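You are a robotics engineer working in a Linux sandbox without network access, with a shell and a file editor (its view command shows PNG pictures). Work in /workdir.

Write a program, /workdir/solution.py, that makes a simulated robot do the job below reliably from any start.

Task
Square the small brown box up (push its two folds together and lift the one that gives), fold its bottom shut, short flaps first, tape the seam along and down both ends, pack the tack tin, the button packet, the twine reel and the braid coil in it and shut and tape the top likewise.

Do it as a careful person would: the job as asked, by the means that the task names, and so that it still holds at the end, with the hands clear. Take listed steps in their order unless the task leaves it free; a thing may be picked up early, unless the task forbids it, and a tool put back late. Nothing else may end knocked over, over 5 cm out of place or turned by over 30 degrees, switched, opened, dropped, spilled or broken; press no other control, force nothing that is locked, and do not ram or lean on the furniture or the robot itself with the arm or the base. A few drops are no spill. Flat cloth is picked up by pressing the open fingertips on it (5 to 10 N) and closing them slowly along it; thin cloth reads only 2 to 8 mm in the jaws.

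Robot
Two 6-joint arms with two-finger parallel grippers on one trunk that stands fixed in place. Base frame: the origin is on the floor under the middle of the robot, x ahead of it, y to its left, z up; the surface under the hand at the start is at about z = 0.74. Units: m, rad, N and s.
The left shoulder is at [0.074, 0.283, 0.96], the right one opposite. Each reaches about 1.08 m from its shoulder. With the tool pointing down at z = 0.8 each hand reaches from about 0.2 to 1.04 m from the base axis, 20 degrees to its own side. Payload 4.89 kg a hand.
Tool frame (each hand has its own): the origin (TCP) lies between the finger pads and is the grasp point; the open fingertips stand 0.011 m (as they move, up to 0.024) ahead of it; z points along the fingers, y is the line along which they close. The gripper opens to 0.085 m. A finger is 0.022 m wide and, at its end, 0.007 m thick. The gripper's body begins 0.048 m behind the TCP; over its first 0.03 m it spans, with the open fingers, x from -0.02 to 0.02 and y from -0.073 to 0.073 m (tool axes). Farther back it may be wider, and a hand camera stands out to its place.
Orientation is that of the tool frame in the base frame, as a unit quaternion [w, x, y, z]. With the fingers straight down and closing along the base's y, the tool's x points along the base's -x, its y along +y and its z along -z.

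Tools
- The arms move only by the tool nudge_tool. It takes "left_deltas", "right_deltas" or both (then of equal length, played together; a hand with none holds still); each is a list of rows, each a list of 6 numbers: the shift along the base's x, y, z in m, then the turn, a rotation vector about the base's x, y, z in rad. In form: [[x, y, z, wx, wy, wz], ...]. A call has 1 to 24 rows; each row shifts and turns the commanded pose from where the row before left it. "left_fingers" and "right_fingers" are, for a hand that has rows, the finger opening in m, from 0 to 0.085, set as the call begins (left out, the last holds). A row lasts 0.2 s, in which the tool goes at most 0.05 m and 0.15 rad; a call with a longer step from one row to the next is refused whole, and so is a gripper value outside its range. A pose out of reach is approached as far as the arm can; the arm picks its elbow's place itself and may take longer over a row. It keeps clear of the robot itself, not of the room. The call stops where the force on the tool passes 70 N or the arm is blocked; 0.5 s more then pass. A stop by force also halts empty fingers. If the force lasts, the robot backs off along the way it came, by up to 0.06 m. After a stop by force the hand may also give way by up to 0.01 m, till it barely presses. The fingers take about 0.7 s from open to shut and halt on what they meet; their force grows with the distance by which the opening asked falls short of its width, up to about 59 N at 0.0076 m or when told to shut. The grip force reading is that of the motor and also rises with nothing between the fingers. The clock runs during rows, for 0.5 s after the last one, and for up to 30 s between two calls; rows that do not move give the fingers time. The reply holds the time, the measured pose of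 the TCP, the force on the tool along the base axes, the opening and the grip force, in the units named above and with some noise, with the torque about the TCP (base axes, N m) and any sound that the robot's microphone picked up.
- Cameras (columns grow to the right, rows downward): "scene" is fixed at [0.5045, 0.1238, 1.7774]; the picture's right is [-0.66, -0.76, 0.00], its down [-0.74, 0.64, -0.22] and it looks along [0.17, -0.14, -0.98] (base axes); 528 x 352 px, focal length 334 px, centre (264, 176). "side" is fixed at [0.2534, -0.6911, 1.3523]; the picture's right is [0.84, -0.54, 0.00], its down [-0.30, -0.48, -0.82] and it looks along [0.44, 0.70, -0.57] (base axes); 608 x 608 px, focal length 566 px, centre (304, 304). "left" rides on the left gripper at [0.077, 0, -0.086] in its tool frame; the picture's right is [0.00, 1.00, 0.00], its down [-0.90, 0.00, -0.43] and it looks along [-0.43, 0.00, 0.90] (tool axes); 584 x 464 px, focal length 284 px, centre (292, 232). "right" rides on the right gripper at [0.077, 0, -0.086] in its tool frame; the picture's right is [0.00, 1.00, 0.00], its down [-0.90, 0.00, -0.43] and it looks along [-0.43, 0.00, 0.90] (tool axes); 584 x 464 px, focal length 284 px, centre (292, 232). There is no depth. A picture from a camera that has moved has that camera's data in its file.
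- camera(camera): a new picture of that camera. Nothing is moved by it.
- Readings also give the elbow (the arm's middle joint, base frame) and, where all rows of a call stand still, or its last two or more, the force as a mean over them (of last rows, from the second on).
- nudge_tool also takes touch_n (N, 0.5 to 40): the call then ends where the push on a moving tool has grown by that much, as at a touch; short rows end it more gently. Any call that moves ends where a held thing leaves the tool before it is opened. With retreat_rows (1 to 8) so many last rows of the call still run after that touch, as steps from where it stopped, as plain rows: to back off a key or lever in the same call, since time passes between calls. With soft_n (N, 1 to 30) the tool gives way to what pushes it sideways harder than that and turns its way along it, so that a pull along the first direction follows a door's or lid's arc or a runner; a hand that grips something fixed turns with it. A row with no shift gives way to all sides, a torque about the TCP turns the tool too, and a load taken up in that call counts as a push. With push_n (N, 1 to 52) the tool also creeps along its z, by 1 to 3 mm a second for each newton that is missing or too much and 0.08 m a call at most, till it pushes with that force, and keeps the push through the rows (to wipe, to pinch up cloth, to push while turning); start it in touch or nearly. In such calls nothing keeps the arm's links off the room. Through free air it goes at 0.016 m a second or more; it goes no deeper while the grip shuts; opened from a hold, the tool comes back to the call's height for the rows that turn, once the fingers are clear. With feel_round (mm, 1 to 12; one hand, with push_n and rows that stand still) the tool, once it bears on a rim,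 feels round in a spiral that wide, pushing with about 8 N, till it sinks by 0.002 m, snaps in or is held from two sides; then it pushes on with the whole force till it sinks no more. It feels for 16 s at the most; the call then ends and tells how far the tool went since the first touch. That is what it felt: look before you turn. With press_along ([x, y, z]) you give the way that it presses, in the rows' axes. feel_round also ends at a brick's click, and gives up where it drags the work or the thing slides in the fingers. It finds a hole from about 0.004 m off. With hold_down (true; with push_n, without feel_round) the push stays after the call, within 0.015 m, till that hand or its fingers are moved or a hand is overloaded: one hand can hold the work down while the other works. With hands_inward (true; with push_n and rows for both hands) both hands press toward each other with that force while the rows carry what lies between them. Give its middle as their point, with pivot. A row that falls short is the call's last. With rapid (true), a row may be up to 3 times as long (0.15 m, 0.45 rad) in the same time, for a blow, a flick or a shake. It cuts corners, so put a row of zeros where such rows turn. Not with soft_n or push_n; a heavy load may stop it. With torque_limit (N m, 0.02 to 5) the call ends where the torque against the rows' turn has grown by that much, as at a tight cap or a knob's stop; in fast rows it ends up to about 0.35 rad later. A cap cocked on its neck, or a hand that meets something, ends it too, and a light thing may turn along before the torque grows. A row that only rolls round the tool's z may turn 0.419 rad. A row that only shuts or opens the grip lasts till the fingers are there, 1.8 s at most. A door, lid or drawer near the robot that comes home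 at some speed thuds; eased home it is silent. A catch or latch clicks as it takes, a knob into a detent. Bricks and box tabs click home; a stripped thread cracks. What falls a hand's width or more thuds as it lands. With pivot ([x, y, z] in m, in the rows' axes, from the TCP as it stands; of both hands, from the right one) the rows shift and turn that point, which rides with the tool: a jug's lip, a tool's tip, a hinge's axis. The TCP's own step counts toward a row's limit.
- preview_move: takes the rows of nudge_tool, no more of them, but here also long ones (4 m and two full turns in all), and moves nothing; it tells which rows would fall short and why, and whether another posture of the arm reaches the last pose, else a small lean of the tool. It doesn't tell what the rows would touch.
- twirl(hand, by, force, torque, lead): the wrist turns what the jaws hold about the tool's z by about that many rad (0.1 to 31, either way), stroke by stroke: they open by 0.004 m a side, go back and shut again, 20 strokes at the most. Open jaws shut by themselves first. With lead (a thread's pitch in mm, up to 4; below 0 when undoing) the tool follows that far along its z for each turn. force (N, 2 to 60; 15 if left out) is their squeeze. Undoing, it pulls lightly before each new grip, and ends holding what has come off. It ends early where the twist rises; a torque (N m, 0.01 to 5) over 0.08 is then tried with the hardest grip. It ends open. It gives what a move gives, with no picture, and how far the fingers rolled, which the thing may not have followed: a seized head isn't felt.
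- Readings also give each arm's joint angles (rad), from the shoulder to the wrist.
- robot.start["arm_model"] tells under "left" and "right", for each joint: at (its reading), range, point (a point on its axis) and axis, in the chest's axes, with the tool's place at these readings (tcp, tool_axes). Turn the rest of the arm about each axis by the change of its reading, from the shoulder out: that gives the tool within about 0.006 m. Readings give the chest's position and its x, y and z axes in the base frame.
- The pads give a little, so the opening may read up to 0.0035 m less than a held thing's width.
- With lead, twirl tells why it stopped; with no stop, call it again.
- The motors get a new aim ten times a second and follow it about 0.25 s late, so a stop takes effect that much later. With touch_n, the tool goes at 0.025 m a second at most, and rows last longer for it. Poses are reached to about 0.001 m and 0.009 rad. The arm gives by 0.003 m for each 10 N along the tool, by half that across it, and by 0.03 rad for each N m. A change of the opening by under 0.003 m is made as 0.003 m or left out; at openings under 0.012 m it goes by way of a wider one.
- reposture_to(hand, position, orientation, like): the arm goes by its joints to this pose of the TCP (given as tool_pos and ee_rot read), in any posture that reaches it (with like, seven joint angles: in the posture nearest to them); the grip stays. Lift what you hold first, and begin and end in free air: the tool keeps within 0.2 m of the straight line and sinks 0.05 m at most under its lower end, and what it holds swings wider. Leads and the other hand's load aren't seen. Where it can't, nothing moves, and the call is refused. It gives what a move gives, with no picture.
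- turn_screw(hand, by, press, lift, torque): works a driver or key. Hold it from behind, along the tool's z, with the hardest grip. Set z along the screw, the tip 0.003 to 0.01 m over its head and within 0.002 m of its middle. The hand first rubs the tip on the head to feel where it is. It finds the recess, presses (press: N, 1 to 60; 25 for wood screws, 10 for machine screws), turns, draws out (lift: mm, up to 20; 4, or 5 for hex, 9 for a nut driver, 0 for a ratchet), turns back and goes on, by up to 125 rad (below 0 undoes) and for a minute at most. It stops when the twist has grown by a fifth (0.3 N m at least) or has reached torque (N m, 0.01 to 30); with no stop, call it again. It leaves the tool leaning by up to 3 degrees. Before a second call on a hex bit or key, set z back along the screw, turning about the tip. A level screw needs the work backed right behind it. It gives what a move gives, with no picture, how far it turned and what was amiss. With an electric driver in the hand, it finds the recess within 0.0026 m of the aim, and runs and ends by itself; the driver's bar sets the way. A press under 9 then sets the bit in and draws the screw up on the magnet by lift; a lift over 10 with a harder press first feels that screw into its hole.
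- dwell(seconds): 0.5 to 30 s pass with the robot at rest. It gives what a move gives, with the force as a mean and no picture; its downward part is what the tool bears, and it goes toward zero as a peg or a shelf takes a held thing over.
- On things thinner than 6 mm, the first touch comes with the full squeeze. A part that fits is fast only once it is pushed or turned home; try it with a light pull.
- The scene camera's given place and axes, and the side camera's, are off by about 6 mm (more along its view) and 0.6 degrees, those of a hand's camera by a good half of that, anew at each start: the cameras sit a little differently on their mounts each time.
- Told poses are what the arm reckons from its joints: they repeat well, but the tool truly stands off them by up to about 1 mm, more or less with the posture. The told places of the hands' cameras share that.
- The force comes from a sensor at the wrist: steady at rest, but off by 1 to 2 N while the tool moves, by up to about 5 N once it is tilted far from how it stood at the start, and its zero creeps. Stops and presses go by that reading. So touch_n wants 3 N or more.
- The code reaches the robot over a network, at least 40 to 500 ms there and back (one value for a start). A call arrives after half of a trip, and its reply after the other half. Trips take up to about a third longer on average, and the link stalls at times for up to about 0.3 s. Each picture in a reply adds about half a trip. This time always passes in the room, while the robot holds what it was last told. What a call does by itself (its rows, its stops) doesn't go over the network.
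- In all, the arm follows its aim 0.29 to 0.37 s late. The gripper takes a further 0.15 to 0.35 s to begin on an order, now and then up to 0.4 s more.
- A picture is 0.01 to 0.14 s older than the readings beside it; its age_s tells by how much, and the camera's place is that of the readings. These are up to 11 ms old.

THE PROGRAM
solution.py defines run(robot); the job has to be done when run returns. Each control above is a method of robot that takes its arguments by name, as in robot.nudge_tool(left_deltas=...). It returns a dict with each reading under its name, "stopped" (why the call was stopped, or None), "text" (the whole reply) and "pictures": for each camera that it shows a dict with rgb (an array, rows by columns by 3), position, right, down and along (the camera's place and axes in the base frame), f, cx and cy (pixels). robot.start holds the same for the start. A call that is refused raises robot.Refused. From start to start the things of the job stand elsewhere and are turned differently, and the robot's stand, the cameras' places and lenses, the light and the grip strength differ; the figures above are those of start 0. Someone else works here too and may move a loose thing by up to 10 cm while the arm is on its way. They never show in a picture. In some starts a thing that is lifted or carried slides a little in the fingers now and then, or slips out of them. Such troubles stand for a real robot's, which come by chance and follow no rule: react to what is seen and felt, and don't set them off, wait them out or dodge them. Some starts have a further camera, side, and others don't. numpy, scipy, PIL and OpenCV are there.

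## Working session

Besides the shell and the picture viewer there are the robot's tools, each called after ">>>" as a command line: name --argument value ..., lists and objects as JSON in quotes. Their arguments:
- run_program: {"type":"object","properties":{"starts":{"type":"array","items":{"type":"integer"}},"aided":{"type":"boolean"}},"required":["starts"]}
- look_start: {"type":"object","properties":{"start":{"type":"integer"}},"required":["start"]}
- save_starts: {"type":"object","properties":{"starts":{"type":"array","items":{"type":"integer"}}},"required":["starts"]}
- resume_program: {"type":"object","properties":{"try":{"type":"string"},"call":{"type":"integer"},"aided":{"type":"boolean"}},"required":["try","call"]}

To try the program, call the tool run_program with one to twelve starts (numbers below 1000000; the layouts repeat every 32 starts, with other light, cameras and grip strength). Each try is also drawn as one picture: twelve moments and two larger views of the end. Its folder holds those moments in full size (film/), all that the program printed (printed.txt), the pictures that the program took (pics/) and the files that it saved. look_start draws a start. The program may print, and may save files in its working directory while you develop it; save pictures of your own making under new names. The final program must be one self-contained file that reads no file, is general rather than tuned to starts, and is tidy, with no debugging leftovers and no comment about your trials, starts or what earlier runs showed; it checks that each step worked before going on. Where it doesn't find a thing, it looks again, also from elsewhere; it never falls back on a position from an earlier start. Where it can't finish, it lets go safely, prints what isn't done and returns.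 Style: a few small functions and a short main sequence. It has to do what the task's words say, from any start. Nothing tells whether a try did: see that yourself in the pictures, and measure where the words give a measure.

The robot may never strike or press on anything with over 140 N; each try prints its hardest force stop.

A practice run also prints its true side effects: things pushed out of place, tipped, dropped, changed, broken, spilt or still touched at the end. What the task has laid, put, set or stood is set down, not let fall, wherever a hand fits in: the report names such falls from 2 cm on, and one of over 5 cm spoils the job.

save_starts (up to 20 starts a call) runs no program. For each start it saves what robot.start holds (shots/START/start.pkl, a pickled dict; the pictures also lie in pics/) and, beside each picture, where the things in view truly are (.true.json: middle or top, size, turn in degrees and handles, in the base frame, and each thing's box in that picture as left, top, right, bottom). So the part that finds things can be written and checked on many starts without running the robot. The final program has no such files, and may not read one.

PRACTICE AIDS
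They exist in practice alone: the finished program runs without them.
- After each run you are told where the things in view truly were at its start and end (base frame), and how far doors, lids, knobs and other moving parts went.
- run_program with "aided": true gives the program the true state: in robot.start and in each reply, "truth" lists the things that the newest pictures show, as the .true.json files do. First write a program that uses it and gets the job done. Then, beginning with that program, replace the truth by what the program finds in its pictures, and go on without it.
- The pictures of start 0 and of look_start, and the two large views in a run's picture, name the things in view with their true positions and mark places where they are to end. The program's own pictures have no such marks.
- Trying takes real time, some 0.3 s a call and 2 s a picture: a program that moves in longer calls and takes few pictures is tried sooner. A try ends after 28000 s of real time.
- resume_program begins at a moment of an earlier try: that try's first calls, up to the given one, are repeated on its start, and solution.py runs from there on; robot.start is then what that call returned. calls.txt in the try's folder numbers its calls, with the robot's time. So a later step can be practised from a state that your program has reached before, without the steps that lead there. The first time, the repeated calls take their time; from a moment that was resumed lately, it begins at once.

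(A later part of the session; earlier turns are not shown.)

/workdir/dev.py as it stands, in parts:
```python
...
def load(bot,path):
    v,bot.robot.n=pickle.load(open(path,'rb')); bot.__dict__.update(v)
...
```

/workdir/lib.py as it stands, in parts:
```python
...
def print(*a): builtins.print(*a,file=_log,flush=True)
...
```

```bash
cd /workdir && cat parts/3_square.py
```

```text
# ---------------------------------------------------------------- squaring and turning the box

def work_place(bot, left_of_middle):
    """Where both arms get at the standing box: near the board's front edge, turned for taping."""
    return np.array([max(bot.board[0] - 0.075, 0.68), min(bot.board[1] + left_of_middle, -0.2), 60])


def flat_middle(bot):
    """Where the middle of the flat box has to lie for the fingers to have room at both folds."""
    return np.array([np.clip(0.77, bot.board[0] - 0.05, bot.board[0] + 0.04), bot.board[1] - 0.035])


def slide_flat(bot):
    flat, goal = bot.box.place, flat_middle(bot)
    middle = at(flat, y=-WIDTH / 2)
    if apart(middle, goal) < 0.015:
        return
    shift = np.r_[goal - middle[:2], 0]
    pose = fingertips(middle + 0.01 * Z, aim(flat[2], 90), 0.085)
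    bot.move('right', shifted(pose, 0.1 * Z), shifted(pose, 0.02 * Z), opening=0.085)
    bot.feel('right', shifted(pose, -0.012 * Z))
    if bot.aimed['right'][0][2] < pose[0][2] - 0.006:
        raise Failed('the flat box is not under the fingers')
    bot.press('right', 7)
    bot.move('right', shifted(bot.aimed['right'], shift - 0.002 * Z), step=0.01)
    bot.leave('right', 0.05 * Z)
    if apart(at(see_box(bot, place=flat + shift).place, y=-WIDTH / 2), goal) > 0.015:
        raise Failed('the flat box is not where it was slid to')


def right_fold(flat, angle):
    """The fold that rises as the side walls turn up to the angle."""
    return at(flat, 0, -LENGTH / 2 - WIDTH * cos(angle) - CARD * sin(angle),
              0.0015 + WIDTH * sin(angle) - CARD / 2 * (1 - cos(angle)))


def left_stop(flat, squeeze, gap=0.001, swing=0):
    """The left fingers, reaching forward, with their side against the fold that stays down."""
    return fingertips(at(flat, 0, LENGTH / 2 - squeeze, gap), aim(flat[2] + swing, 50, 90), 0, heading(flat[2] + 90), Z)


def lift_fold(bot):
    """Push the two folds together and lift the right one till the walls stand upright."""
    def paddle(angle, squeeze):
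        axes = turn(Z, flat[2]) @ turn(X, np.interp(angle, [20, 50], [-10, 0])) @ aim(0, 90, -90)
        pose = fingertips(right_fold(flat, angle) + squeeze * heading(flat[2] + 90), axes, 0.05)
        return shifted(pose, 0.011 * axes[:, 0])

    def pair(angle):
        squeeze = np.interp(angle, [8, 20, 35, 50], [0.018, 0.011, 0.005, 0.002])
        gap = np.interp(angle, [20, 35], [-0.0012, 0.001])
        return left_stop(flat, squeeze - CARD * sin(angle), gap), paddle(angle, squeeze)

    if bot.box.angle > 10:
        return
    slide_flat(bot)
    flat = bot.box.place
    beside = left_stop(flat, -0.008), paddle(0, -0.008)
    bot.move_both(*[[shifted(p, h * Z) for p in beside] for h in (0.12, 0.03)], openings=(0, 0.05))
    if bot.move_both(beside, step=0.005, touch_n=6):
        raise Failed('something lies under the fingers beside the folds')
    bot.move_both((left_stop(flat, -0.007, -0.0012), beside[1]), pair(0), step=0.005, rest=1)
    if max(np.linalg.norm(bot.force(hand)) for hand in SIDE) < 20:
        bot.move_both(beside, step=0.005)
        raise Failed('the folds are not between the fingers')
    bot.move_both(*[pair(a) for a in range(2, 36, 3)], rest=1)
    if np.linalg.norm(bot.force('right')) > 18:
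        bot.move_both(*[pair(a) for a in range(30, -1, -3)], beside, step=0.008)
        raise Failed('the fold does not give')
    aside = -0.035 * heading(flat[2] + 90)
    bot.move_both(*[[shifted(p, aside * k) for p in pair(35 + 15 * k)] for k in np.linspace(0.2, 1, 5)])
    flat = flat + aside
    bot.box = Lying(flat, 36)
    bot.move('left', *[left_stop(flat, -0.003, swing=swing) for swing in (-20, -40, -62)], spin=5)
    bot.move('right', *[paddle(a, 0.002) for a in np.linspace(56, 92, 7)], rest=2)
    bot.move('right', *[paddle(a, 0) for a in np.linspace(84, 30, 8)], paddle(30, -0.03))


def square_up(bot):
    """Hook the lifted fold and bend the walls well past square, so that they spring back to square."""
    def hook(angle, outward=0.0):
        axes = turn(Z, flat[2]) @ turn(X, 25) @ DOWN
        tip = right_fold(flat, angle) + (0.005 - outward) * heading(flat[2] + 90) - 0.013 * Z
        return tip - axes @ (0, -0.0425, 0.011), axes

    def past(angle):
        return shifted(top, WIDTH * (-cos(angle) * heading(flat[2] + 90) + (sin(angle) - 1) * Z))

    lift_fold(bot)
    flat, start = bot.box.place, bot.box.angle - 4
    if start > 74:
        return
    stop = left_stop(flat, -0.003, swing=-62)
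    if apart(bot.aimed['left'][0], stop[0]) > 0.01:
        bot.move('left', shifted(stop, (0, 0.02, 0.12)), shifted(stop, (0, 0.01, 0.01)), opening=0)
        bot.feel('left', stop)
    bot.move('right', shifted(hook(start, 0.025), 0.06 * Z), hook(start, 0.015), opening=0.085)
    bot.move('right', *[hook(a) for a in np.linspace(start, 90, 10)])
    bot.move('right', shifted(hook(90, 0.006), -0.014 * Z), step=0.005)
    bot.press('right', 9)
    if bot.force('right')[2] < 4:
        raise Failed('the lifted fold is not under the hand')
    away = shifted(bot.aimed['left'], 0.025 * heading(flat[2] + 90) + 0.05 * Z)
    bot.move('left', away, shifted(away, (-0.1, 0.1, 0.17)))
    top = shifted(bot.aimed['right'], -0.002 * Z)
    bot.move('right', *[past(a) for a in np.linspace(93, 130, 12)], rest=1)
    bot.wait(6)
    bot.move('right', *[shifted(past(a), 0.004 * Z) for a in np.linspace(124, 94, 6)],
             shifted(past(94), (0, -0.03, 0.03)))
    bot.leave('right', (-0.05, -0.02, 0.09))
    bot.park('left')
    if abs(see_box(bot, place=flat + (0, 0.02, 0), angle=87).angle - 90) > 12:
        raise Failed('the box does not stay square')


def stand_up(bot, left_of_middle):
    """Pinch the upper flap of the lying box, swing the box upright and set it down at the work place."""
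    def carried(tilt, place, gap):
        axes = turn(Z, place[2]) @ turn(Y, tilt)
        return at(place, z=gap + box.far * sin(tilt) + middle[2] * cos(tilt)) + axes @ grasp, axes @ aim(0, 0, -90)

    def swing(*parts):
        path = [carried(10 + 80 * k, tipped + (upright - tipped) * k, 0.012) for k in parts]
        bot.move('right', *path, step=0.02, spin=5)

    box = bot.box
    if isinstance(box, Box):
        return
    middle = np.array([0, -box.side * cos(box.angle) / 2, box.side * sin(box.angle) / 2 + CARD])
    grasp = middle + (0.03 - WALL / 2 - FLAP, 0, -CARD / 2)
    quarter = np.array([0, 0, 90 * (box.under == WIDTH)])
    goal = work_place(bot, left_of_middle) - quarter
    start = np.r_[at(box.place, y=middle[1])[:2], box.place[2]]
    tipped = np.r_[at(start, x=box.far * (1 - cos(10)) + middle[2] * sin(10))[:2], start[2]]
    upright = np.r_[goal[0], start[1:]]
    pinch = at(box.place, *(middle + grasp)), aim(start[2], 10, -90)
    before = shifted(pinch, -0.06 * pinch[1][:, 2])
    bot.move('right', shifted(before, (-0.02, 0, 0.08)), before, opening=0.045)
    if bot.feel('right', pinch, 5):
        raise Failed('the fingers met the edge of the flap')
    bot.move('right', carried(10, tipped, 0), opening=0, step=0.012, rest=3)
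    if bot.reply['right_grip_width'] < 0.0015:
        raise Failed('the flap is not in the fingers')
    bot.holding.add('right')
    swing(*np.linspace(0.1, 0.6, 6))
    bot.box = Box(upright + quarter, box.far + WALL / 2 + 0.001, 0, 0)
    swing(0.7, 0.8, 0.9, 1)
    bot.move('right', *[carried(90, upright + (goal - upright) * k, 0.015) for k in np.linspace(0.2, 1, 5)],
             step=0.015, spin=5)
    bot.feel('right', carried(90, goal, -0.004))
    bot.release('right', 0.03)
    bot.move('right', shifted(bot.aimed['right'], 0.055 * Z))
    see_box(bot, place=goal + quarter)


def slide_box(bot, left_of_middle):
    """Draw the open box by a short flap to the work place, unless it stands there."""
    def pinch(place):
        return at(place, 0, -(LENGTH + CARD) / 2, box.rim + FLAP - 0.025), aim(place[2], 90)

    def astray():
        return apart(bot.box.place, goal) > 0.025 or abs(bot.box.place[2] - goal[2]) > 8

    box, goal = bot.box, work_place(bot, left_of_middle)
    if not astray():
        return
    bot.move('right', shifted(pinch(box.place), 0.06 * Z), opening=0.04)
    if bot.feel('right', pinch(box.place)):
        raise Failed('the fingers met the edge of the flap')
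    bot.grip('right', 0)
    if bot.reply['right_grip_width'] < 0.0015:
        raise Failed('the flap is not in the fingers')
    bot.move('right', *map(pinch, np.linspace(box.place, goal, 5)[1:]), step=0.008, spin=2)
    bot.release('right', 0.04)
    bot.move('right', shifted(pinch(goal), 0.07 * Z))
    see_box(bot, place=goal)
    if astray():
        raise Failed('the box is not where it was drawn to')


def lay_on_end(bot):
    """Clamp the box between both hands and lay it on its end, with its taped side away from the robot."""
    def clamp(place, height, tilt, gap):
        frame = turn(Z, place[2] - 90) @ turn(Y, tilt)
        return [fingertips(at(place, side * (WIDTH / 2 + CARD + gap), 0, height),
                           frame @ turn(Y, 20) @ turn(Z, -40 * side) @ aim(0, 0, 90 * side), 0.05,
                           side * heading(place[2])) for side in SIDE.values()]

    def tip(*parts):
        heights = [0.015 + max(low * cos(90 * k) + high * sin(90 * k), low) for k in parts]
        bot.move_both(*[clamp(box.place + (end - box.place) * min(1, 2 * k), height, 90 * k, -0.004)
                        for k, height in zip(parts, heights)], step=0.012, spin=4)

    box = bot.box
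    if isinstance(box, Lying):
        return
    low, high = box.rim - WALL / 2, LENGTH / 2 + CARD
    end = np.array([work_place(bot, 0)[0] - 0.015, box.place[1], 95])
    bot.move_both([shifted(p, 0.14 * Z) for p in clamp(box.place, low, 0, 0.03)], openings=(0.05, 0.05))
    if bot.move_both(clamp(box.place, low, 0, 0.02), touch_n=6):
        raise Failed('the fingers met the box from above')
    bot.move_both(clamp(box.place, low, 0, -0.004), step=0.005, rest=2)
    if min(side * bot.force(hand) @ heading(box.place[2]) for hand, side in SIDE.items()) < 3:
        raise Failed('the box is not between the hands')
    tip(*np.linspace(0, 0.45, 8))
    bot.box = Lying(end - (0, 0, 90), 90, WIDTH, LENGTH, WALL / 2 + CARD / 2)
    tip(*np.linspace(0.52, 1, 8))
    bot.move_both(clamp(end, high, 90, -0.004), step=0.006, rest=1)
    bot.move_both(clamp(end, high, 90, 0.015), step=0.006)
    bot.move_both([shifted(p, (-0.1, 0, 0.13)) for p in clamp(end, high, 50, 0.04)])
    bot.park('left')
    see_box(bot)
```

```bash
cd /workdir && cat parts/2_vision.py; cat dev_solution.py; cat exp.py; ls runs | tail -20
```

```text
# ---------------------------------------------------------------- seeing

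# Colours relative to the green board: log red/green, log blue/green, log brightness.
TONES = {
    'board': [(0, 0, 0), (0.02, 0.02, -0.7), (0.08, 0.05, 0.5)],
    'table': [(0.11, 0.28, 0.15), (0.11, 0.27, -0.35)],
    'floor': [(0.35, -0.02, -1.1)],
    'yellow': [(0.2, -0.25, 0.8)],
    'card': [(0.38, -0.2, 0.4), (0.38, -0.2, -0.2), (0.38, -0.2, -0.8), (0.5, -0.35, -0.4)],
    'red': [(1.1, 0.1, -0.6), (0.7, 0.15, 0)],
    'orange': [(0.58, -0.7, -0.2)],
    'blue': [(-0.25, 0.55, -0.3), (-0.02, 0.4, 0.1), (-0.1, 0.45, -1), (0.07, 0.29, 0.6)],
    'white': [(0.17, 0.13, 0.9), (0.17, 0.13, 0.2)],
    'black': [(0.15, 0.13, -0.6), (0.13, 0.23, -0.9), (0.12, 0.15, -1.4)],
}

# What to look for: its convex bodies as a function of its parameters, its colours, the step
# in which to search each parameter, and the least contrast (0 to 1) with its surroundings.
Shape = namedtuple('Shape', 'name model colours step least')


def silhouette(pic, bodies):
    mask = np.zeros(pic['rgb'].shape[:2], np.float32)
    axes = np.column_stack([pic['right'], pic['down'], pic['along']])
    for body in bodies:
        q = (body - pic['position']) @ axes
        pixels = pic['f'] * q[:, :2] / np.maximum(q[:, 2:], 0.05) + (pic['cx'] - 0.5, pic['cy'] - 0.5)
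        cv2.fillConvexPoly(mask, cv2.convexHull(np.int32(pixels * 16)), 1, cv2.LINE_8, 4)
    return mask


def picture(bot, camera):
    """A new picture, without the fingers, and for each named colour how much each pixel looks like it."""
    pic = dict(bot.robot.camera(camera=camera)['pictures'][camera], board=bot.board)
    if camera in SIDE:
        pic.update(rgb=pic['rgb'][:275], position=pic['position'] + bot.aimed[camera][1] @ bot.mount[camera])
    rgb = cv2.GaussianBlur(pic['rgb'].astype(np.float32), (0, 0), 0.8)
    tone = np.log(rgb + 4) @ np.float32([[1, 0, 0], [-1, -1, 1], [0, 1, 0]])
    clipped = rgb[..., 0] > 248  # overexposed: there the lack of blue tells how much red is lost
    tone[clipped, 0] = np.maximum(tone[clipped, 0], -tone[clipped, 1])
    on_board = tone[silhouette(pic, BOARD.model(*bot.board)) > 0]
    if len(on_board) < 500:
        on_board = tone.reshape(-1, 3)
    warmth = on_board[:, 0] + on_board[:, 1]
    tone -= np.median(on_board[warmth < np.percentile(warmth, 15) + 0.1], axis=0)
    near = {name: sum((np.square((tone - np.float32(t)) * np.float32([1, 1, 0.2])).sum(2) + 0.002) ** -3 for t in tones)
            for name, tones in TONES.items()}
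    total = sum(near.values())
    return dict(pic, shares={name: share / total for name, share in near.items()})


def middle_of(bodies):
    return (np.vstack(bodies).min(0) + np.vstack(bodies).max(0)) / 2


def fit(pic, shape, guess, spread, hidden=()):
    """Parameters, within spread of the guess, at which the shape best covers the pixels of its colours.

    The shape may swell or shrink a little, and isn't sought where the hidden bodies show.
    Gives None where it doesn't stand out.
    """
    like = sum(pic['shares'][colour] * part for colour, part in shape.colours.items())
    like = cv2.morphologyEx(like, cv2.MORPH_CLOSE, np.ones((5, 5))) * (1 - silhouette(pic, hidden))
    weight = (like - 0.5 * cv2.GaussianBlur(like, (0, 0), 12) - 0.25).astype(np.float32).ravel()

    def mask(p):
        bodies = shape.model(*p[:-1])
        middle, swell = middle_of(bodies), np.clip(p[-1], -0.07, 0.05)
        return silhouette(pic, [body + swell * (body - middle) for body in bodies])

    def score(p):
        on_table = np.all(np.abs(p[:2] - pic['board'][:2]) < (0.26, 0.58))
        return mask(p).ravel() @ weight if on_table else -np.inf

    grid = [np.arange(-round(s / d), round(s / d) + 1) * d if s else [0] for s, d in zip(spread, shape.step)]
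    best = max((np.r_[np.add(guess, offset), 0] for offset in itertools.product(*grid)), key=score)
    moves = np.array([m for m in itertools.product((0, -1, 1), repeat=len(best)) if np.count_nonzero(m) < 3])
    for scale in 0.5 ** np.arange(1, 7):
        for _ in range(6):
            last, best = best, max(best + scale * moves * np.r_[shape.step, 0.05], key=score)
            if (best == last).all():
                break
    inside = mask(best)
    around = cv2.dilate(inside, np.ones((13, 13))) - inside
    contrast = like[inside > 0].mean() - like[around > 0].mean() if min(inside.sum(), around.sum()) > 100 else 0
    return best[:-1] if contrast > shape.least else None


def look(bot, hand, target, swing, elevation, distance, roll=0):
    """A picture of the target from the hand's camera, swung round from the side of the shoulder."""
    for pitch in range(elevation, 30, -4):
        sight = aim(bearing(target - shoulder(hand)) + swing, pitch, roll)
        axes = sight @ turn(Y, 10)
        pose = target - distance * sight[:, 2] - axes @ CAMERA, axes
        if reaches(hand, pose):
            break
    bot.move(hand, pose, rest=1)
    return picture(bot, hand)


def find(bot, hand, shape, guess, spread, hidden=()):
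    """Parameters of a shape near the guess; looks from other sides while it doesn't show clearly."""
    for swing, elevation in ((0, 58), (-25, 68), (25, 50)):
        found, around = guess, spread
        for _ in range(2):
            pic = look(bot, hand, middle_of(shape.model(*found)), swing, elevation, 0.45)
            last, found = found, fit(pic, shape, found, around, hidden)
            if found is None:
                break
            if apart(found, last) < 0.05:
                return found
            around = np.minimum(spread, shape.step)
    raise Failed(f'the {shape.name} is not to be seen')


def find_again(bot, hand, shape, place, hidden=()):
    """The place of a shape as the hand sees it from just above, before it closes in."""
    found = fit(picture(bot, hand), shape._replace(least=0.35), place, (0.02, 0.02, 0), hidden)
    if found is None or apart(found, place) > 0.025:
        raise Failed(f'the {shape.name} is no longer where it was seen')
    return found


def block(xs, ys, zs):
    return np.array(list(itertools.product(xs, ys, zs)))


def drum(x, y, radius, zs):
    return np.array([[x + radius * cos(a), y + radius * sin(a), z] for a in range(0, 360, 20) for z in zs])


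def placed(bodies, x, y, yaw):
    axes = np.array([heading(yaw), heading(yaw + 90), Z])
    return [body @ axes + (x, y, BOARD_TOP) for body in bodies]


BOARD = Shape('board', partial(placed, [block((-0.18, 0.18), (-0.44, 0.44), (0,))]), {'board': 1, 'card': 0.5},
              (0.04, 0.04, 4), 0.3)


def lying_bodies(box):
    half = box.under / 2 + CARD * sin(box.angle) / 2
    wall = block((-WALL / 2 - FLAP, box.far), (-half, half), (0, CARD))
    upper = wall + (0, -box.side * cos(box.angle), box.side * sin(box.angle) + CARD)
    return placed([np.vstack([wall, upper])], *box.place)


def standing_bodies(box):
    across, along = WIDTH / 2 + CARD, LENGTH / 2 + CARD
    short = block((CARD / 2 - WIDTH / 2, WIDTH / 2 - CARD / 2), (-CARD / 2, CARD / 2), (0, FLAP))
    long = block((-CARD / 2, CARD / 2), (-LENGTH / 2, LENGTH / 2), (0, FLAP))
    bodies = [np.vstack([block((-x, x), (-y, y), (0, box.rim)) for x, y in ((across, LENGTH / 2), (WIDTH / 2, along))])]
    for s in (-1, 1):
        bodies.append(short @ turn(X, -s * box.short) + (0, s * (along - CARD / 2), box.rim - CARD))
        bodies.append(long @ turn(Y, s * box.long) + (s * (across - CARD / 2), 0, box.rim))
    return placed(bodies, *box.place)


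def box_bodies(box):
    return standing_bodies(box) if isinstance(box, Box) else lying_bodies(box)


FLAT = Shape('flat box', lambda *place: lying_bodies(Lying(place)), {'card': 1}, (0.03, 0.03, 10), 0.7)


def see_box(bot, unsure=False, **expected):
    """Look where the box is, and at what angle its side walls or its long flaps stand once they are bent."""
    box = bot.box = bot.box._replace(**expected)
    free = 'long' if isinstance(box, Box) else 'angle'

    def posed(x, y, yaw, angle):
        return box._replace(place=np.array([x, y, yaw]), **{free: angle})

    angle = getattr(box, free)
    bent = abs(angle) > 5 or unsure and free == 'long'
    shape = Shape('box', lambda *p: box_bodies(posed(*p)), {'card': 1}, (0.03, 0.03, 10, 12 * bent), 0.62)
    bot.box = posed(*find(bot, 'right', shape, (*box.place, angle), (0.12, 0.12, 60 if unsure else 20, 0)))
    return bot.box


def survey(bot):
    """Find the board and the flat box, and from the box how far each hand's camera is off."""
    def sure(shape, found):
        if found is None:
            raise Failed(f'the {shape.name} is not to be seen')
        return found

    def view(hand, roll):
        pic = look(bot, hand, at(flat, y=-WIDTH / 2), 0, 60, 0.49, roll)
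        return sure(FLAT, fit(pic, FLAT, flat, (0.03, 0.03, 0)))

    def correct(hand, seen):
        error = bot.aimed[hand][1].T @ (at(flat, y=-WIDTH / 2) - at(seen, y=-WIDTH / 2))
        ray = turn(Y, -10) @ Z
        if np.linalg.norm(error) > 0.018:
            raise Failed('the flat box does not lie still')
        bot.mount[hand] += error - ray * (error @ ray)

    bot.park('left')
    anywhere = BOARD, bot.board, (0.16, 0.28, 0)
    board = fit(picture(bot, 'scene'), *anywhere)
    bot.board = find(bot, 'right', *anywhere) if board is None else board
    flat = find(bot, 'right', FLAT, bot.board + (0, WIDTH / 2, 0), (0.12, 0.12, 20))
    views = [view('right', roll) for roll in (90, -90)]
    flat = np.mean(views, axis=0)
    correct('right', views[1])
    bot.board = sure(BOARD, fit(look(bot, 'right', at(bot.board), -10, 65, 0.52), BOARD, bot.board, (0.04, 0.04, 0)))
    bot.park('right')
    correct('left', view('left', 0))
    bot.park('left')
    bot.box = Lying(flat)


import sys; sys.path.insert(0,'/workdir')
from exp import *
@guarded
def run(bot):
    seats(); job(bot)
from dev import *
def tools(bot):
    box=bot.box; along, top, end = heading(box.place[2] + 90), box.rim + CARD / 2, LENGTH / 2 + CARD + ROLLER
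    def roller(y, z, lean):
        nose, blade = -cos(lean) * Z - sin(lean) * along, sin(lean) * Z - cos(lean) * along
        return holding_gun(at(box.place, 0, y, z), np.column_stack([nose, blade, np.cross(nose, blade)]))
    def now(tag=''):
        position, axes = bot.pose('right'); G=axes @ GUN_GRASP[1].T
        p=turn(Z, -box.place[2]) @ (position - G @ GUN_GRASP[0] - at(box.place)); F=bot.force('right')
        T=bot.robot.truth; g=T.get('red tape gun'); b=T.get('B inside'); e=''
        if g: e=' inhand%s'%np.round(1000*(G.T@(np.array(g['centre'])-position)-(0.0445,0.017,-0.003)),0)
        log(bot.robot.n,tag,'y%.1f z%.1f lean%.1f Ft%.1f Fz%.1f'%(1000*p[1],1000*(p[2]-top),np.degrees(np.arctan2(-G[:,0]@along,-G[2,0])),F@along,F[2]),bot.sounds,e,b and (b['top'][:2],b['yaw'])); bot.sounds=''; return p[1:]
    return along,top,end,roller,now
def trace(bot):
    f=bot.follow
    def g(paths,*a,**k):
        r=f(paths,*a,**k)
        if 'right' in paths and sys._getframe(2).f_code.co_name in('go','roll','leave','feel') and bot.gun_home is not None: h=bot.sounds; bot.sounds=''; tools(bot)[4]('      '+str(np.round(k.get('press_along',0),1))); bot.sounds=h
        return r
    bot.follow=g
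def ends(bot,tag=''):
    bot.park('left'); pic=look(bot,'right',at(bot.box.place,0,-.1,bot.box.rim-.03),55,40,0.3); cv2.imwrite('end0%s.png'%tag,pic['rgb'][::-1,::-1,::-1]); bot.park('right')
    pic=look(bot,'left',at(bot.box.place,0,.1,bot.box.rim-.03),-10,40,0.3); cv2.imwrite('end1%s.png'%tag,pic['rgb'][::-1,::-1,::-1]); bot.park('left')
def seats():
    f=core.see_hub
    def g(bot):
        m=f(bot); h=bot.sounds; tools(bot)[4]('SEAT %s'%m); bot.sounds=h; return m
    core.see_hub=g
050_start98
051_start106
051_start109
051_start110
051_start113
051_start114
051_start115
054_start135
054_start140
054_start156
054_start53
055_start340
055_start342
055_start343
055_start344
055_start345
055_start346
056_start343
056_start344
056_start346
```

```bash
cd /workdir && cat runs/055_start343/printed.txt; ls runs/055_start343; wc -l runs/055_start343/calls.txt; grep -n -i -E "stop|left the tool|thud" runs/055_start343/calls.txt | head -30; cat dev.py
```

```text
Trouble: the tape gun has slid in the fingers
Trouble: it slipped out of the fingers
Trouble: the tape gun is not to be seen
Trouble: the tape gun is not to be seen
Trouble: the tape gun is not to be seen
Trouble: the tape gun is not to be seen
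Trouble: the tape gun is not to be seen
Trouble: the tape gun is not to be seen
Not done: tape the bottom; lay the box on its end; stand it on its bottom; open the top; pack the tack tin; pack the button packet; pack the twine reel; pack the braid coil; fold the top shut; tape the top
calls.txt
film
film.png
pics
printed.txt
solution.py
267 runs/055_start343/calls.txt
"""development wrapper: logs every call with the truth, saves overlays of fits and checkpoints"""
import sys,os,pickle,traceback,numpy as np,cv2
import core; from core import *
np.set_printoptions(precision=3,suppress=True,linewidth=250)
LOG=open('log.txt','w')
def log(*a): print(*a,file=LOG,flush=True)
SKIP={'g','go','call','follow','move','move_both','feel','press','grip','release','roll','stick','leave','find','picture','see_box','see_thing','find_again','swing','tip','<listcomp>','<lambda>','wait','dfit','dfind','look','park'}
def where():
    f=sys._getframe(1)
    while f.f_code.co_name in SKIP: f=f.f_back
    return '%s:%d'%(f.f_code.co_name,f.f_lineno)
class Spy:
    def __init__(s,robot): s.r=robot; s.start=robot.start; s.Refused=robot.Refused; s.n=0; s.truth={}; s.said={}; s.all=[]; s.quiet=False
    def __getattr__(s,name):
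        def call(**a):
            r=getattr(s.r,name)(**a); s.n+=1; t='%d t%.0f %s'%(s.n,r.get('time_s',0),where())
            if name=='camera': t='%d cam'%s.n
            for h in('left','right'):
                if h+'_deltas' in a:
                    t+=' |%s %s F%s'%(h[0],np.round(r[h+'_tool_pos'],3),np.round(r[h+'_contact_force']).astype(int))
                    if h+'_fingers' in a: t+=' w%.1f g%.0f'%(r[h+'_grip_width']*1000,r[h+'_grip_force'])
            if r.get('heard'): t+=' HEARD '+r['heard']
            if r.get('stopped'): t+=' TOUCH' if 'force on the tool changed' in r['stopped'] else ' STOP '+r['stopped'][:110]
            t+=''.join(' SHORT '+k+str(v)[:90] for k,v in r.items() if 'reach' in k)
            s.all.append(r.get('truth',[]))
            for x in r.get('truth',[]):
                n=x['name'].replace('small brown box','B'); s.truth[n]=x
                if n=='B inside': x=dict(centre=x['top'],yaw=x['yaw']+90,tilt=0); n='in'
                if n not in('in','tack tin','button packet','twine reel','braid coil','red tape gun') and not n.startswith('B '): continue
                if 'now' in x:
                    if 'wall' in n and 'left' not in n: continue
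                    k=''.join({'bottom':'b','back':'k'}.get(w,w[0]) for w in n.split()[1:3]); v=np.array([x['now']]); txt='%s=%.0f'%(k,x['now']); tol=2.5
                else:
                    k=n.split()[-1]; v=np.r_[np.array(x['centre'])*1000,x['yaw']*1.5,x['tilt']*1.5]; txt='%s%s/%.0f/%.0f'%(k,np.array(x['centre']),x['yaw'],x['tilt']); tol=3.5
                if k not in s.said or np.abs(v-s.said[k]).max()>tol:
                    if k in s.said or (k=='in'): t+=' '+txt
                    s.said[k]=v
            if not s.quiet: log(' '.join(t.split()).replace('[ ','[').replace(' ]',']').replace(' 0.',' .').replace('[0.','[.').replace('-0.','-.'))
            return r
        return call
_fit=core.fit; N=[0]
def dfit(pic,shape,guess,spread,hidden=()):
    p=_fit(pic,shape._replace(least=-1),guess,spread,hidden); N[0]+=1
    like=cv2.morphologyEx(sum(pic['shares'][c]*k for c,k in shape.colours.items()),cv2.MORPH_CLOSE,np.ones((5,5)))*(1-core.silhouette(pic,hidden))
    m=core.silhouette(pic,shape.model(*p)); r=_fit(pic,shape,p,np.zeros(len(p)),hidden); r=r if r is None else p
    ar=cv2.dilate(m,np.ones((13,13)))-m; q=like[m>0].mean()-like[ar>0].mean() if m.sum()>0 and ar.sum()>0 else 0
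    im=np.ascontiguousarray(pic['rgb'][:,:,::-1])
    cv2.drawContours(im,cv2.findContours(m.astype(np.uint8),cv2.RETR_LIST,cv2.CHAIN_APPROX_NONE)[0],-1,(255,0,255),1)
    cv2.imwrite('fit%02d.jpg'%N[0],im); T=SPY[0].truth; e=''
    t=T.get({'box':'B inside','tape gun':'red tape gun'}.get(shape.name,shape.name))
    if t and shape.name!='tape gun' and (shape.name!='box' or t['top'][2]<0.76 or t['top'][2]>0.9): e=' err%s'%np.round(1000*(p[:2]-np.array(t.get('centre',t.get('top')))[:2])).astype(int)
    log('   FIT%d %s %s q=%.2f%s%s'%(N[0],shape.name,np.round(p,3).tolist(),q,e,' NONE' if r is None else ''))
    pickle.dump((dict(pic,shares=None),shape.name,guess,spread,hidden,p,t,BOT[0].box),open('fit%02d.pkl'%N[0],'wb')); return r
core.fit=dfit; SPY=[]; BOT=[]
core.print=lambda *a:(log('!!',*a),print(*a))
KEEP=('board','mount','holding','box','loose','packed','gun_home')
def save(bot,name):
    pickle.dump(({k:getattr(bot,k) for k in KEEP},bot.robot.n),open('ck_%s.pkl'%name,'wb'))
def load(bot,path):
    v,bot.robot.n=pickle.load(open(path,'rb')); bot.__dict__.update(v)
def guarded(f):
    def run(robot):
        spy=Spy(robot); SPY.append(spy); BOT.append(Bot(spy))
        try: f(BOT[0])
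        except Failed as e: log('EXC',repr(e)); print('EXC',repr(e))
        except Exception as e: log('EXC',traceback.format_exc()[-700:]); print('EXC',repr(e))
        pickle.dump(spy.all,open('truths.pkl','wb'))
    return run
def job(bot,first=0,last=99):
    for i,(name,step) in list(enumerate(STEPS))[first:last]:
        save(bot,i); log('== step',i,name,'from call',bot.robot.n)
        if not persist(bot,step): core.print('Not done:',name); back_off(bot); raise Failed('job')
    back_off(bot)
```

```bash
cd /workdir && sed -n '118,175p' runs/055_start343/calls.txt | cut -c1-220; ls runs/055_start343/film runs/055_start343/pics | head -80
```

```text
118 300.2 s nudge_tool
119 303.2 s nudge_tool
120 307.9 s nudge_tool
121 313.5 s nudge_tool
122 319.1 s nudge_tool
123 324.7 s nudge_tool
124 326.7 s nudge_tool
125 329.0 s nudge_tool
126 331.4 s nudge_tool
127 333.2 s nudge_tool
128 335.0 s nudge_tool
129 340.6 s nudge_tool
130 342.8 s nudge_tool
131 343.0 s camera
132 346.0 s nudge_tool
133 350.0 s nudge_tool
134 352.2 s nudge_tool
135 354.8 s nudge_tool
136 356.4 s nudge_tool
137 356.6 s camera
138 363.2 s nudge_tool
139 364.3 s nudge_tool
140 364.5 s camera
141 366.1 s nudge_tool
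142 369.1 s nudge_tool
143 371.9 s nudge_tool
144 372.1 s camera
145 375.4 s nudge_tool
146 378.3 s nudge_tool
147 380.1 s nudge_tool
148 381.7 s nudge_tool
149 384.2 s nudge_tool
150 386.2 s nudge_tool
151 390.0 s nudge_tool
152 391.4 s nudge_tool
153 397.0 s nudge_tool
154 399.2 s nudge_tool
155 399.4 s camera
156 402.7 s nudge_tool
157 406.8 s nudge_tool
158 409.0 s nudge_tool
159 411.6 s nudge_tool
160 413.3 s nudge_tool
161 413.5 s camera
162 416.3 s nudge_tool
163 416.5 s camera
164 420.1 s nudge_tool
165 420.3 s camera
166 423.1 s nudge_tool
167 424.6 s nudge_tool
168 426.1 s nudge_tool
169 428.1 s nudge_tool
170 432.1 s nudge_tool
171 433.0 s nudge_tool
172 434.8 s nudge_tool
173 437.1 s nudge_tool
174 437.2 s camera
175 440.2 s nudge_tool
runs/055_start343/film:
00_0s.png
01_22s.png
02_50s.png
03_84s.png
04_113s.png
05_147s.png
06_194s.png
07_249s.png
08_313s.png
09_412s.png
10_509s.png
11_624s.png

runs/055_start343/pics:
000_left.json
000_left.png
000_right.json
000_right.png
000_scene.json
000_scene.png
000_side.json
000_side.png
002_scene.json
002_scene.png
004_right.json
004_right.png
007_right.json
007_right.png
010_right.json
010_right.png
012_right.json
012_right.png
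016_left.json
016_left.png
020_right.json
020_right.png
023_right.json
023_right.png
025_right.json
025_right.png
027_right.json
027_right.png
030_right.json
030_right.png
032_right.json
032_right.png
034_right.json
034_right.png
037_right.json
037_right.png
047_right.json
047_right.png
075_right.json
075_right.png
090_right.json
090_right.png
101_right.json
101_right.png
112_right.json
112_right.png
123_right.json
123_right.png
130_right.json
130_right.png
134_right.json
134_right.png
138_right.json
138_right.png
146_right.json
146_right.png
164_right.json
164_right.png
171_right.json
171_right.png
174_right.json
174_right.png
179_right.json
179_right.png
191_right.json
```

View /workdir/runs/055_start343/film.png

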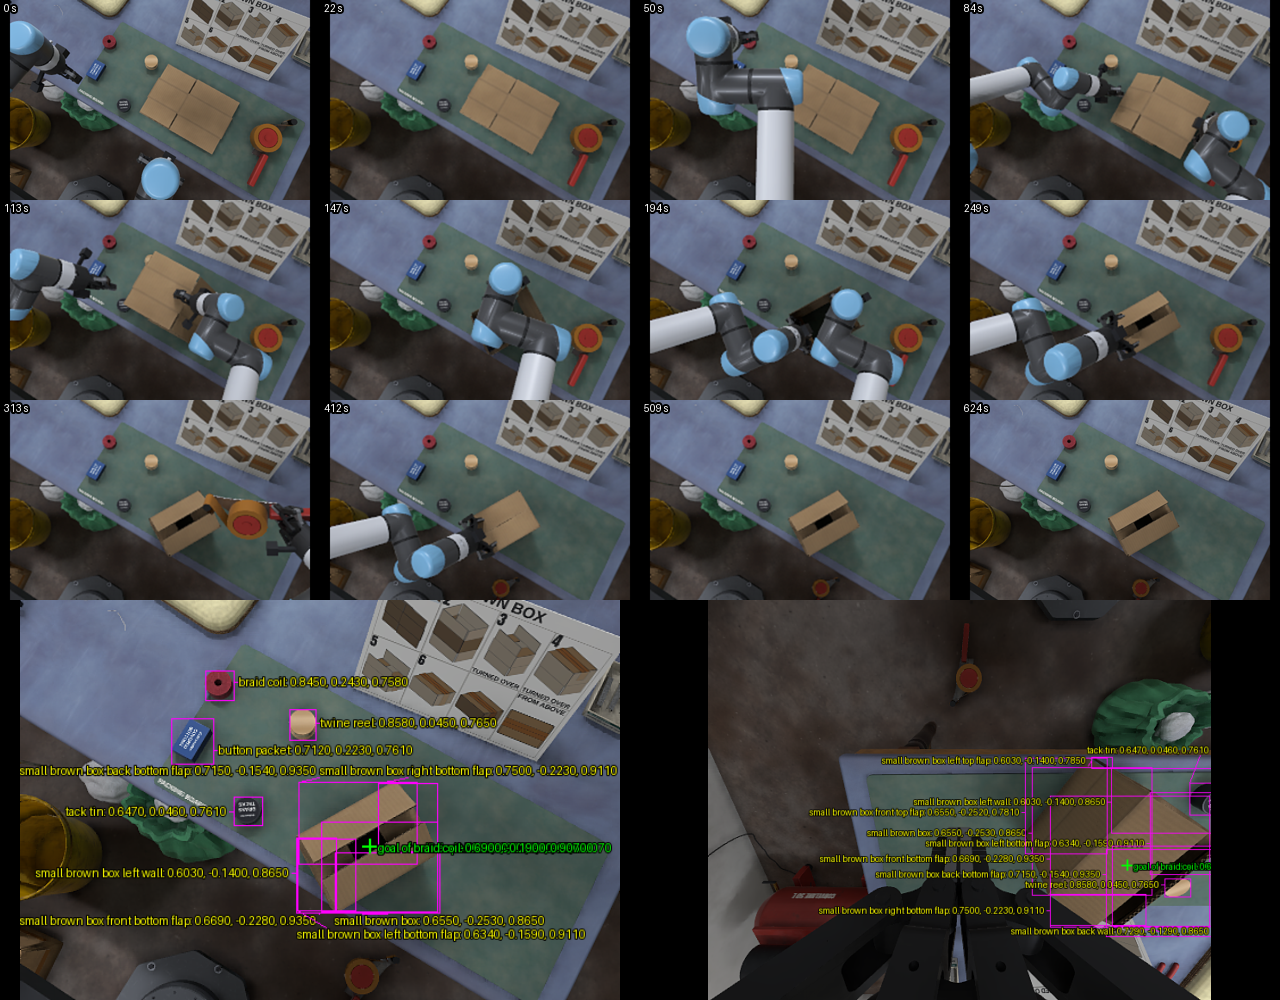

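```bash
cd /workdir && cat mont.py | head -30; python3 - <<'E'
import cv2,numpy as np,json
ims=[]
for n in (112,123,130,134,138,146,164,171):
    im=cv2.imread(f'runs/055_start343/pics/{n:03d}_right.png'); j=json.load(open(f'runs/055_start343/pics/{n:03d}_right.json'))
    print(n,{k:(np.round(v,3).tolist() if isinstance(v,list) else v) for k,v in j.items() if k in('position','along','time_s')})
    im=cv2.resize(im,(390,310)); cv2.putText(im,str(n),(5,20),0,0.7,(0,255,255),2); ims.append(im)
cv2.imwrite('v/m.png',np.vstack([np.hstack(ims[:4]),np.hstack(ims[4:])]))
E
sed -n '95,118p' runs/055_start343/calls.txt
```

```text
import sys,cv2,numpy as np
def mont(files,cols,scale=1.0,out='v/m.png',labels=None):
    ims=[]
    for i,f in enumerate(files):
        im=cv2.imread(f) if isinstance(f,str) else f.copy()
        if scale!=1: im=cv2.resize(im,None,fx=scale,fy=scale,interpolation=cv2.INTER_AREA if scale<1 else cv2.INTER_CUBIC)
        lab=labels[i] if labels else ('/'.join(f.split('/')[-3:]) if isinstance(f,str) else str(i))
        cv2.putText(im,lab,(3,12),0,0.4,(0,255,255),1)
        ims.append(im)
    h=max(i.shape[0] for i in ims);w=max(i.shape[1] for i in ims)
    rows=(len(ims)+cols-1)//cols
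    M=np.zeros((rows*h,cols*w,3),np.uint8)
    for k,im in enumerate(ims):
        M[k//cols*h:k//cols*h+im.shape[0],k%cols*w:k%cols*w+im.shape[1]]=im
    cv2.imwrite(out,M)
if __name__=='__main__':
    mont(sys.argv[4:],int(sys.argv[2]),float(sys.argv[3]),sys.argv[1])
112 {'position': [0.471, -0.274, 1.247], 'along': [0.694, 0.248, -0.676]}
123 {'position': [0.472, -0.273, 1.234], 'along': [0.695, 0.247, -0.675]}
130 {'position': [0.516, -0.472, 1.158], 'along': [0.73, -0.084, -0.678]}
134 {'position': [0.708, -0.528, 0.992], 'along': [0.042, 0.001, -0.999]}
138 {'position': [0.768, -0.528, 0.892], 'along': [0.042, -0.0, -0.999]}
146 {'position': [0.807, -0.395, 1.002], 'along': [0.498, 0.866, -0.039]}
164 {'position': [0.468, -0.275, 1.234], 'along': [0.706, 0.248, -0.664]}
171 {'position': [0.518, -0.474, 1.157], 'along': [0.74, -0.083, -0.667]}
95 242.1 s nudge_tool
96 242.3 s camera
97 245.1 s nudge_tool
98 249.3 s nudge_tool
99 251.5 s nudge_tool
100 254.1 s nudge_tool
101 255.7 s nudge_tool
102 255.8 s camera
103 262.4 s nudge_tool
104 263.6 s nudge_tool
105 263.8 s camera
106 265.5 s nudge_tool
107 268.5 s nudge_tool
108 271.5 s nudge_tool
109 271.6 s camera
110 274.9 s nudge_tool
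111 278.1 s nudge_tool
112 283.7 s nudge_tool
113 289.5 s nudge_tool
114 293.6 s nudge_tool
115 293.8 s camera
116 297.2 s nudge_tool
117 299.1 s nudge_tool
118 300.2 s nudge_tool
```

View /workdir/v/m.png

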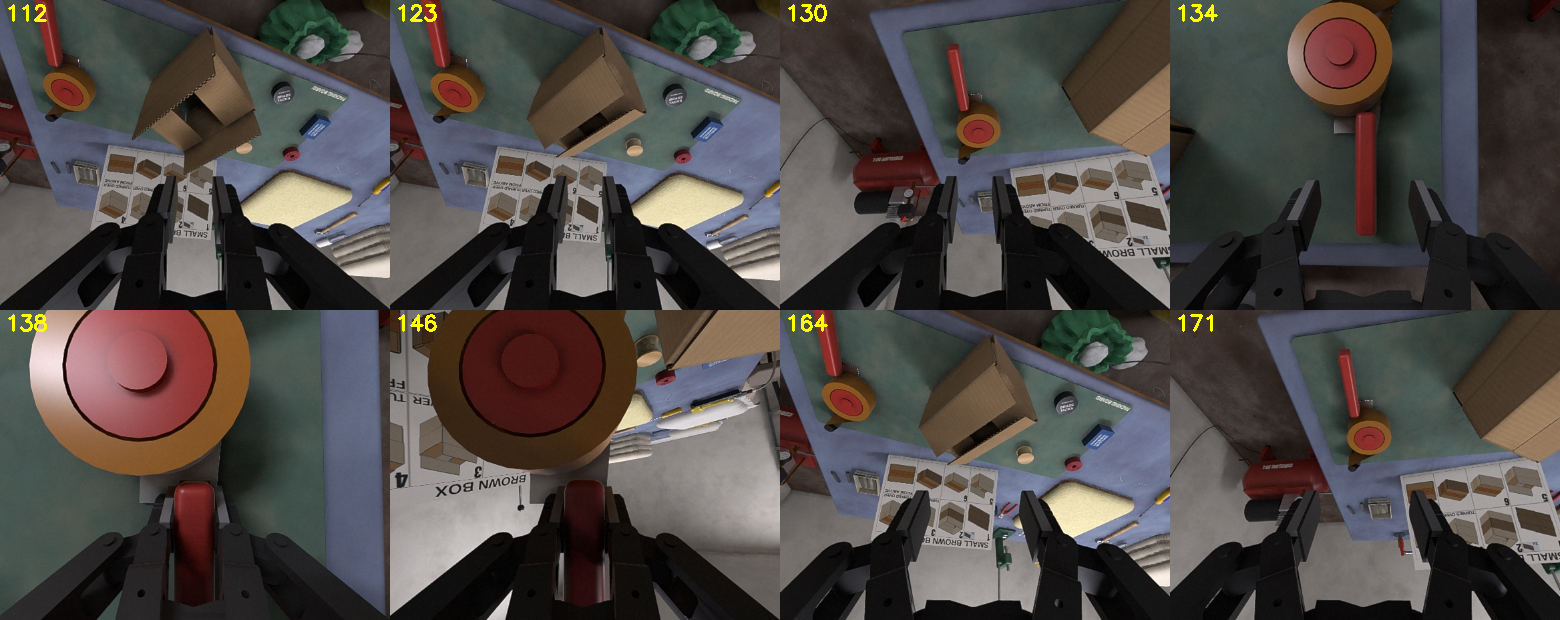

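```bash
cd /workdir && ls runs/055_start343/pics | grep png | tail -32 | tr '\n' ' '; python3 - <<'E'
import cv2,numpy as np,json,glob
ims=[]
fs=sorted(glob.glob('runs/055_start343/pics/*_right.png'))
fs=[f for f in fs if int(f.split('/')[-1][:3])>=171][:8]
for f in fs:
    im=cv2.imread(f); j=json.load(open(f[:-3]+'json'))
    print(f,{k:(np.round(v,3).tolist() if isinstance(v,list) else v) for k,v in j.items() if k in('position','along','time_s')})
    im=cv2.resize(im,(390,310)); cv2.putText(im,f[-13:-10],(5,20),0,0.7,(0,255,255),2); ims.append(im)
cv2.imwrite('v/m.png',np.vstack([np.hstack(ims[:4]),np.hstack(ims[4:])]))
E
sed -n '137,175p' runs/055_start343/calls.txt | tr '\n' ';'
```

```text
130_right.png 134_right.png 138_right.png 146_right.png 164_right.png 171_right.png 174_right.png 179_right.png 191_right.png 198_right.png 200_right.png 202_right.png 212_right.png 218_right.png 220_right.png 223_right.png 232_right.png 239_right.png 241_right.png 243_right.png 253_right.png 259_right.png 261_right.png 263_right.png 273_right.png 279_right.png 282_right.png 284_right.png 293_right.png 300_right.png 302_right.png 304_right.png runs/055_start343/pics/171_right.png {'position': [0.518, -0.474, 1.157], 'along': [0.74, -0.083, -0.667]}
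runs/055_start343/pics/174_right.png {'position': [0.709, -0.526, 0.991], 'along': [0.03, -0.0, -1.0]}
runs/055_start343/pics/179_right.png {'position': [0.769, -0.525, 0.892], 'along': [0.031, -0.001, -1.0]}
runs/055_start343/pics/191_right.png {'position': [0.468, -0.274, 1.234], 'along': [0.694, 0.245, -0.677]}
runs/055_start343/pics/198_right.png {'position': [0.519, -0.471, 1.157], 'along': [0.732, -0.086, -0.676]}
runs/055_start343/pics/200_right.png {'position': [0.612, -0.41, 1.192], 'along': [0.519, -0.32, -0.792]}
runs/055_start343/pics/202_right.png {'position': [0.482, -0.59, 1.12], 'along': [0.782, 0.26, -0.567]}
runs/055_start343/pics/212_right.png {'position': [0.468, -0.274, 1.235], 'along': [0.692, 0.251, -0.677]}
137 356.6 s camera;138 363.2 s nudge_tool;139 364.3 s nudge_tool;140 364.5 s camera;141 366.1 s nudge_tool;142 369.1 s nudge_tool;143 371.9 s nudge_tool;144 372.1 s camera;145 375.4 s nudge_tool;146 378.3 s nudge_tool;147 380.1 s nudge_tool;148 381.7 s nudge_tool;149 384.2 s nudge_tool;150 386.2 s nudge_tool;151 390.0 s nudge_tool;152 391.4 s nudge_tool;153 397.0 s nudge_tool;154 399.2 s nudge_tool;155 399.4 s camera;156 402.7 s nudge_tool;157 406.8 s nudge_tool;158 409.0 s nudge_tool;159 411.6 s nudge_tool;160 413.3 s nudge_tool;161 413.5 s camera;162 416.3 s nudge_tool;163 416.5 s camera;164 420.1 s nudge_tool;165 420.3 s camera;166 423.1 s nudge_tool;167 424.6 s nudge_tool;168 426.1 s nudge_tool;169 428.1 s nudge_tool;170 432.1 s nudge_tool;171 433.0 s nudge_tool;172 434.8 s nudge_tool;173 437.1 s nudge_tool;174 437.2 s camera;175 440.2 s nudge_tool;
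```

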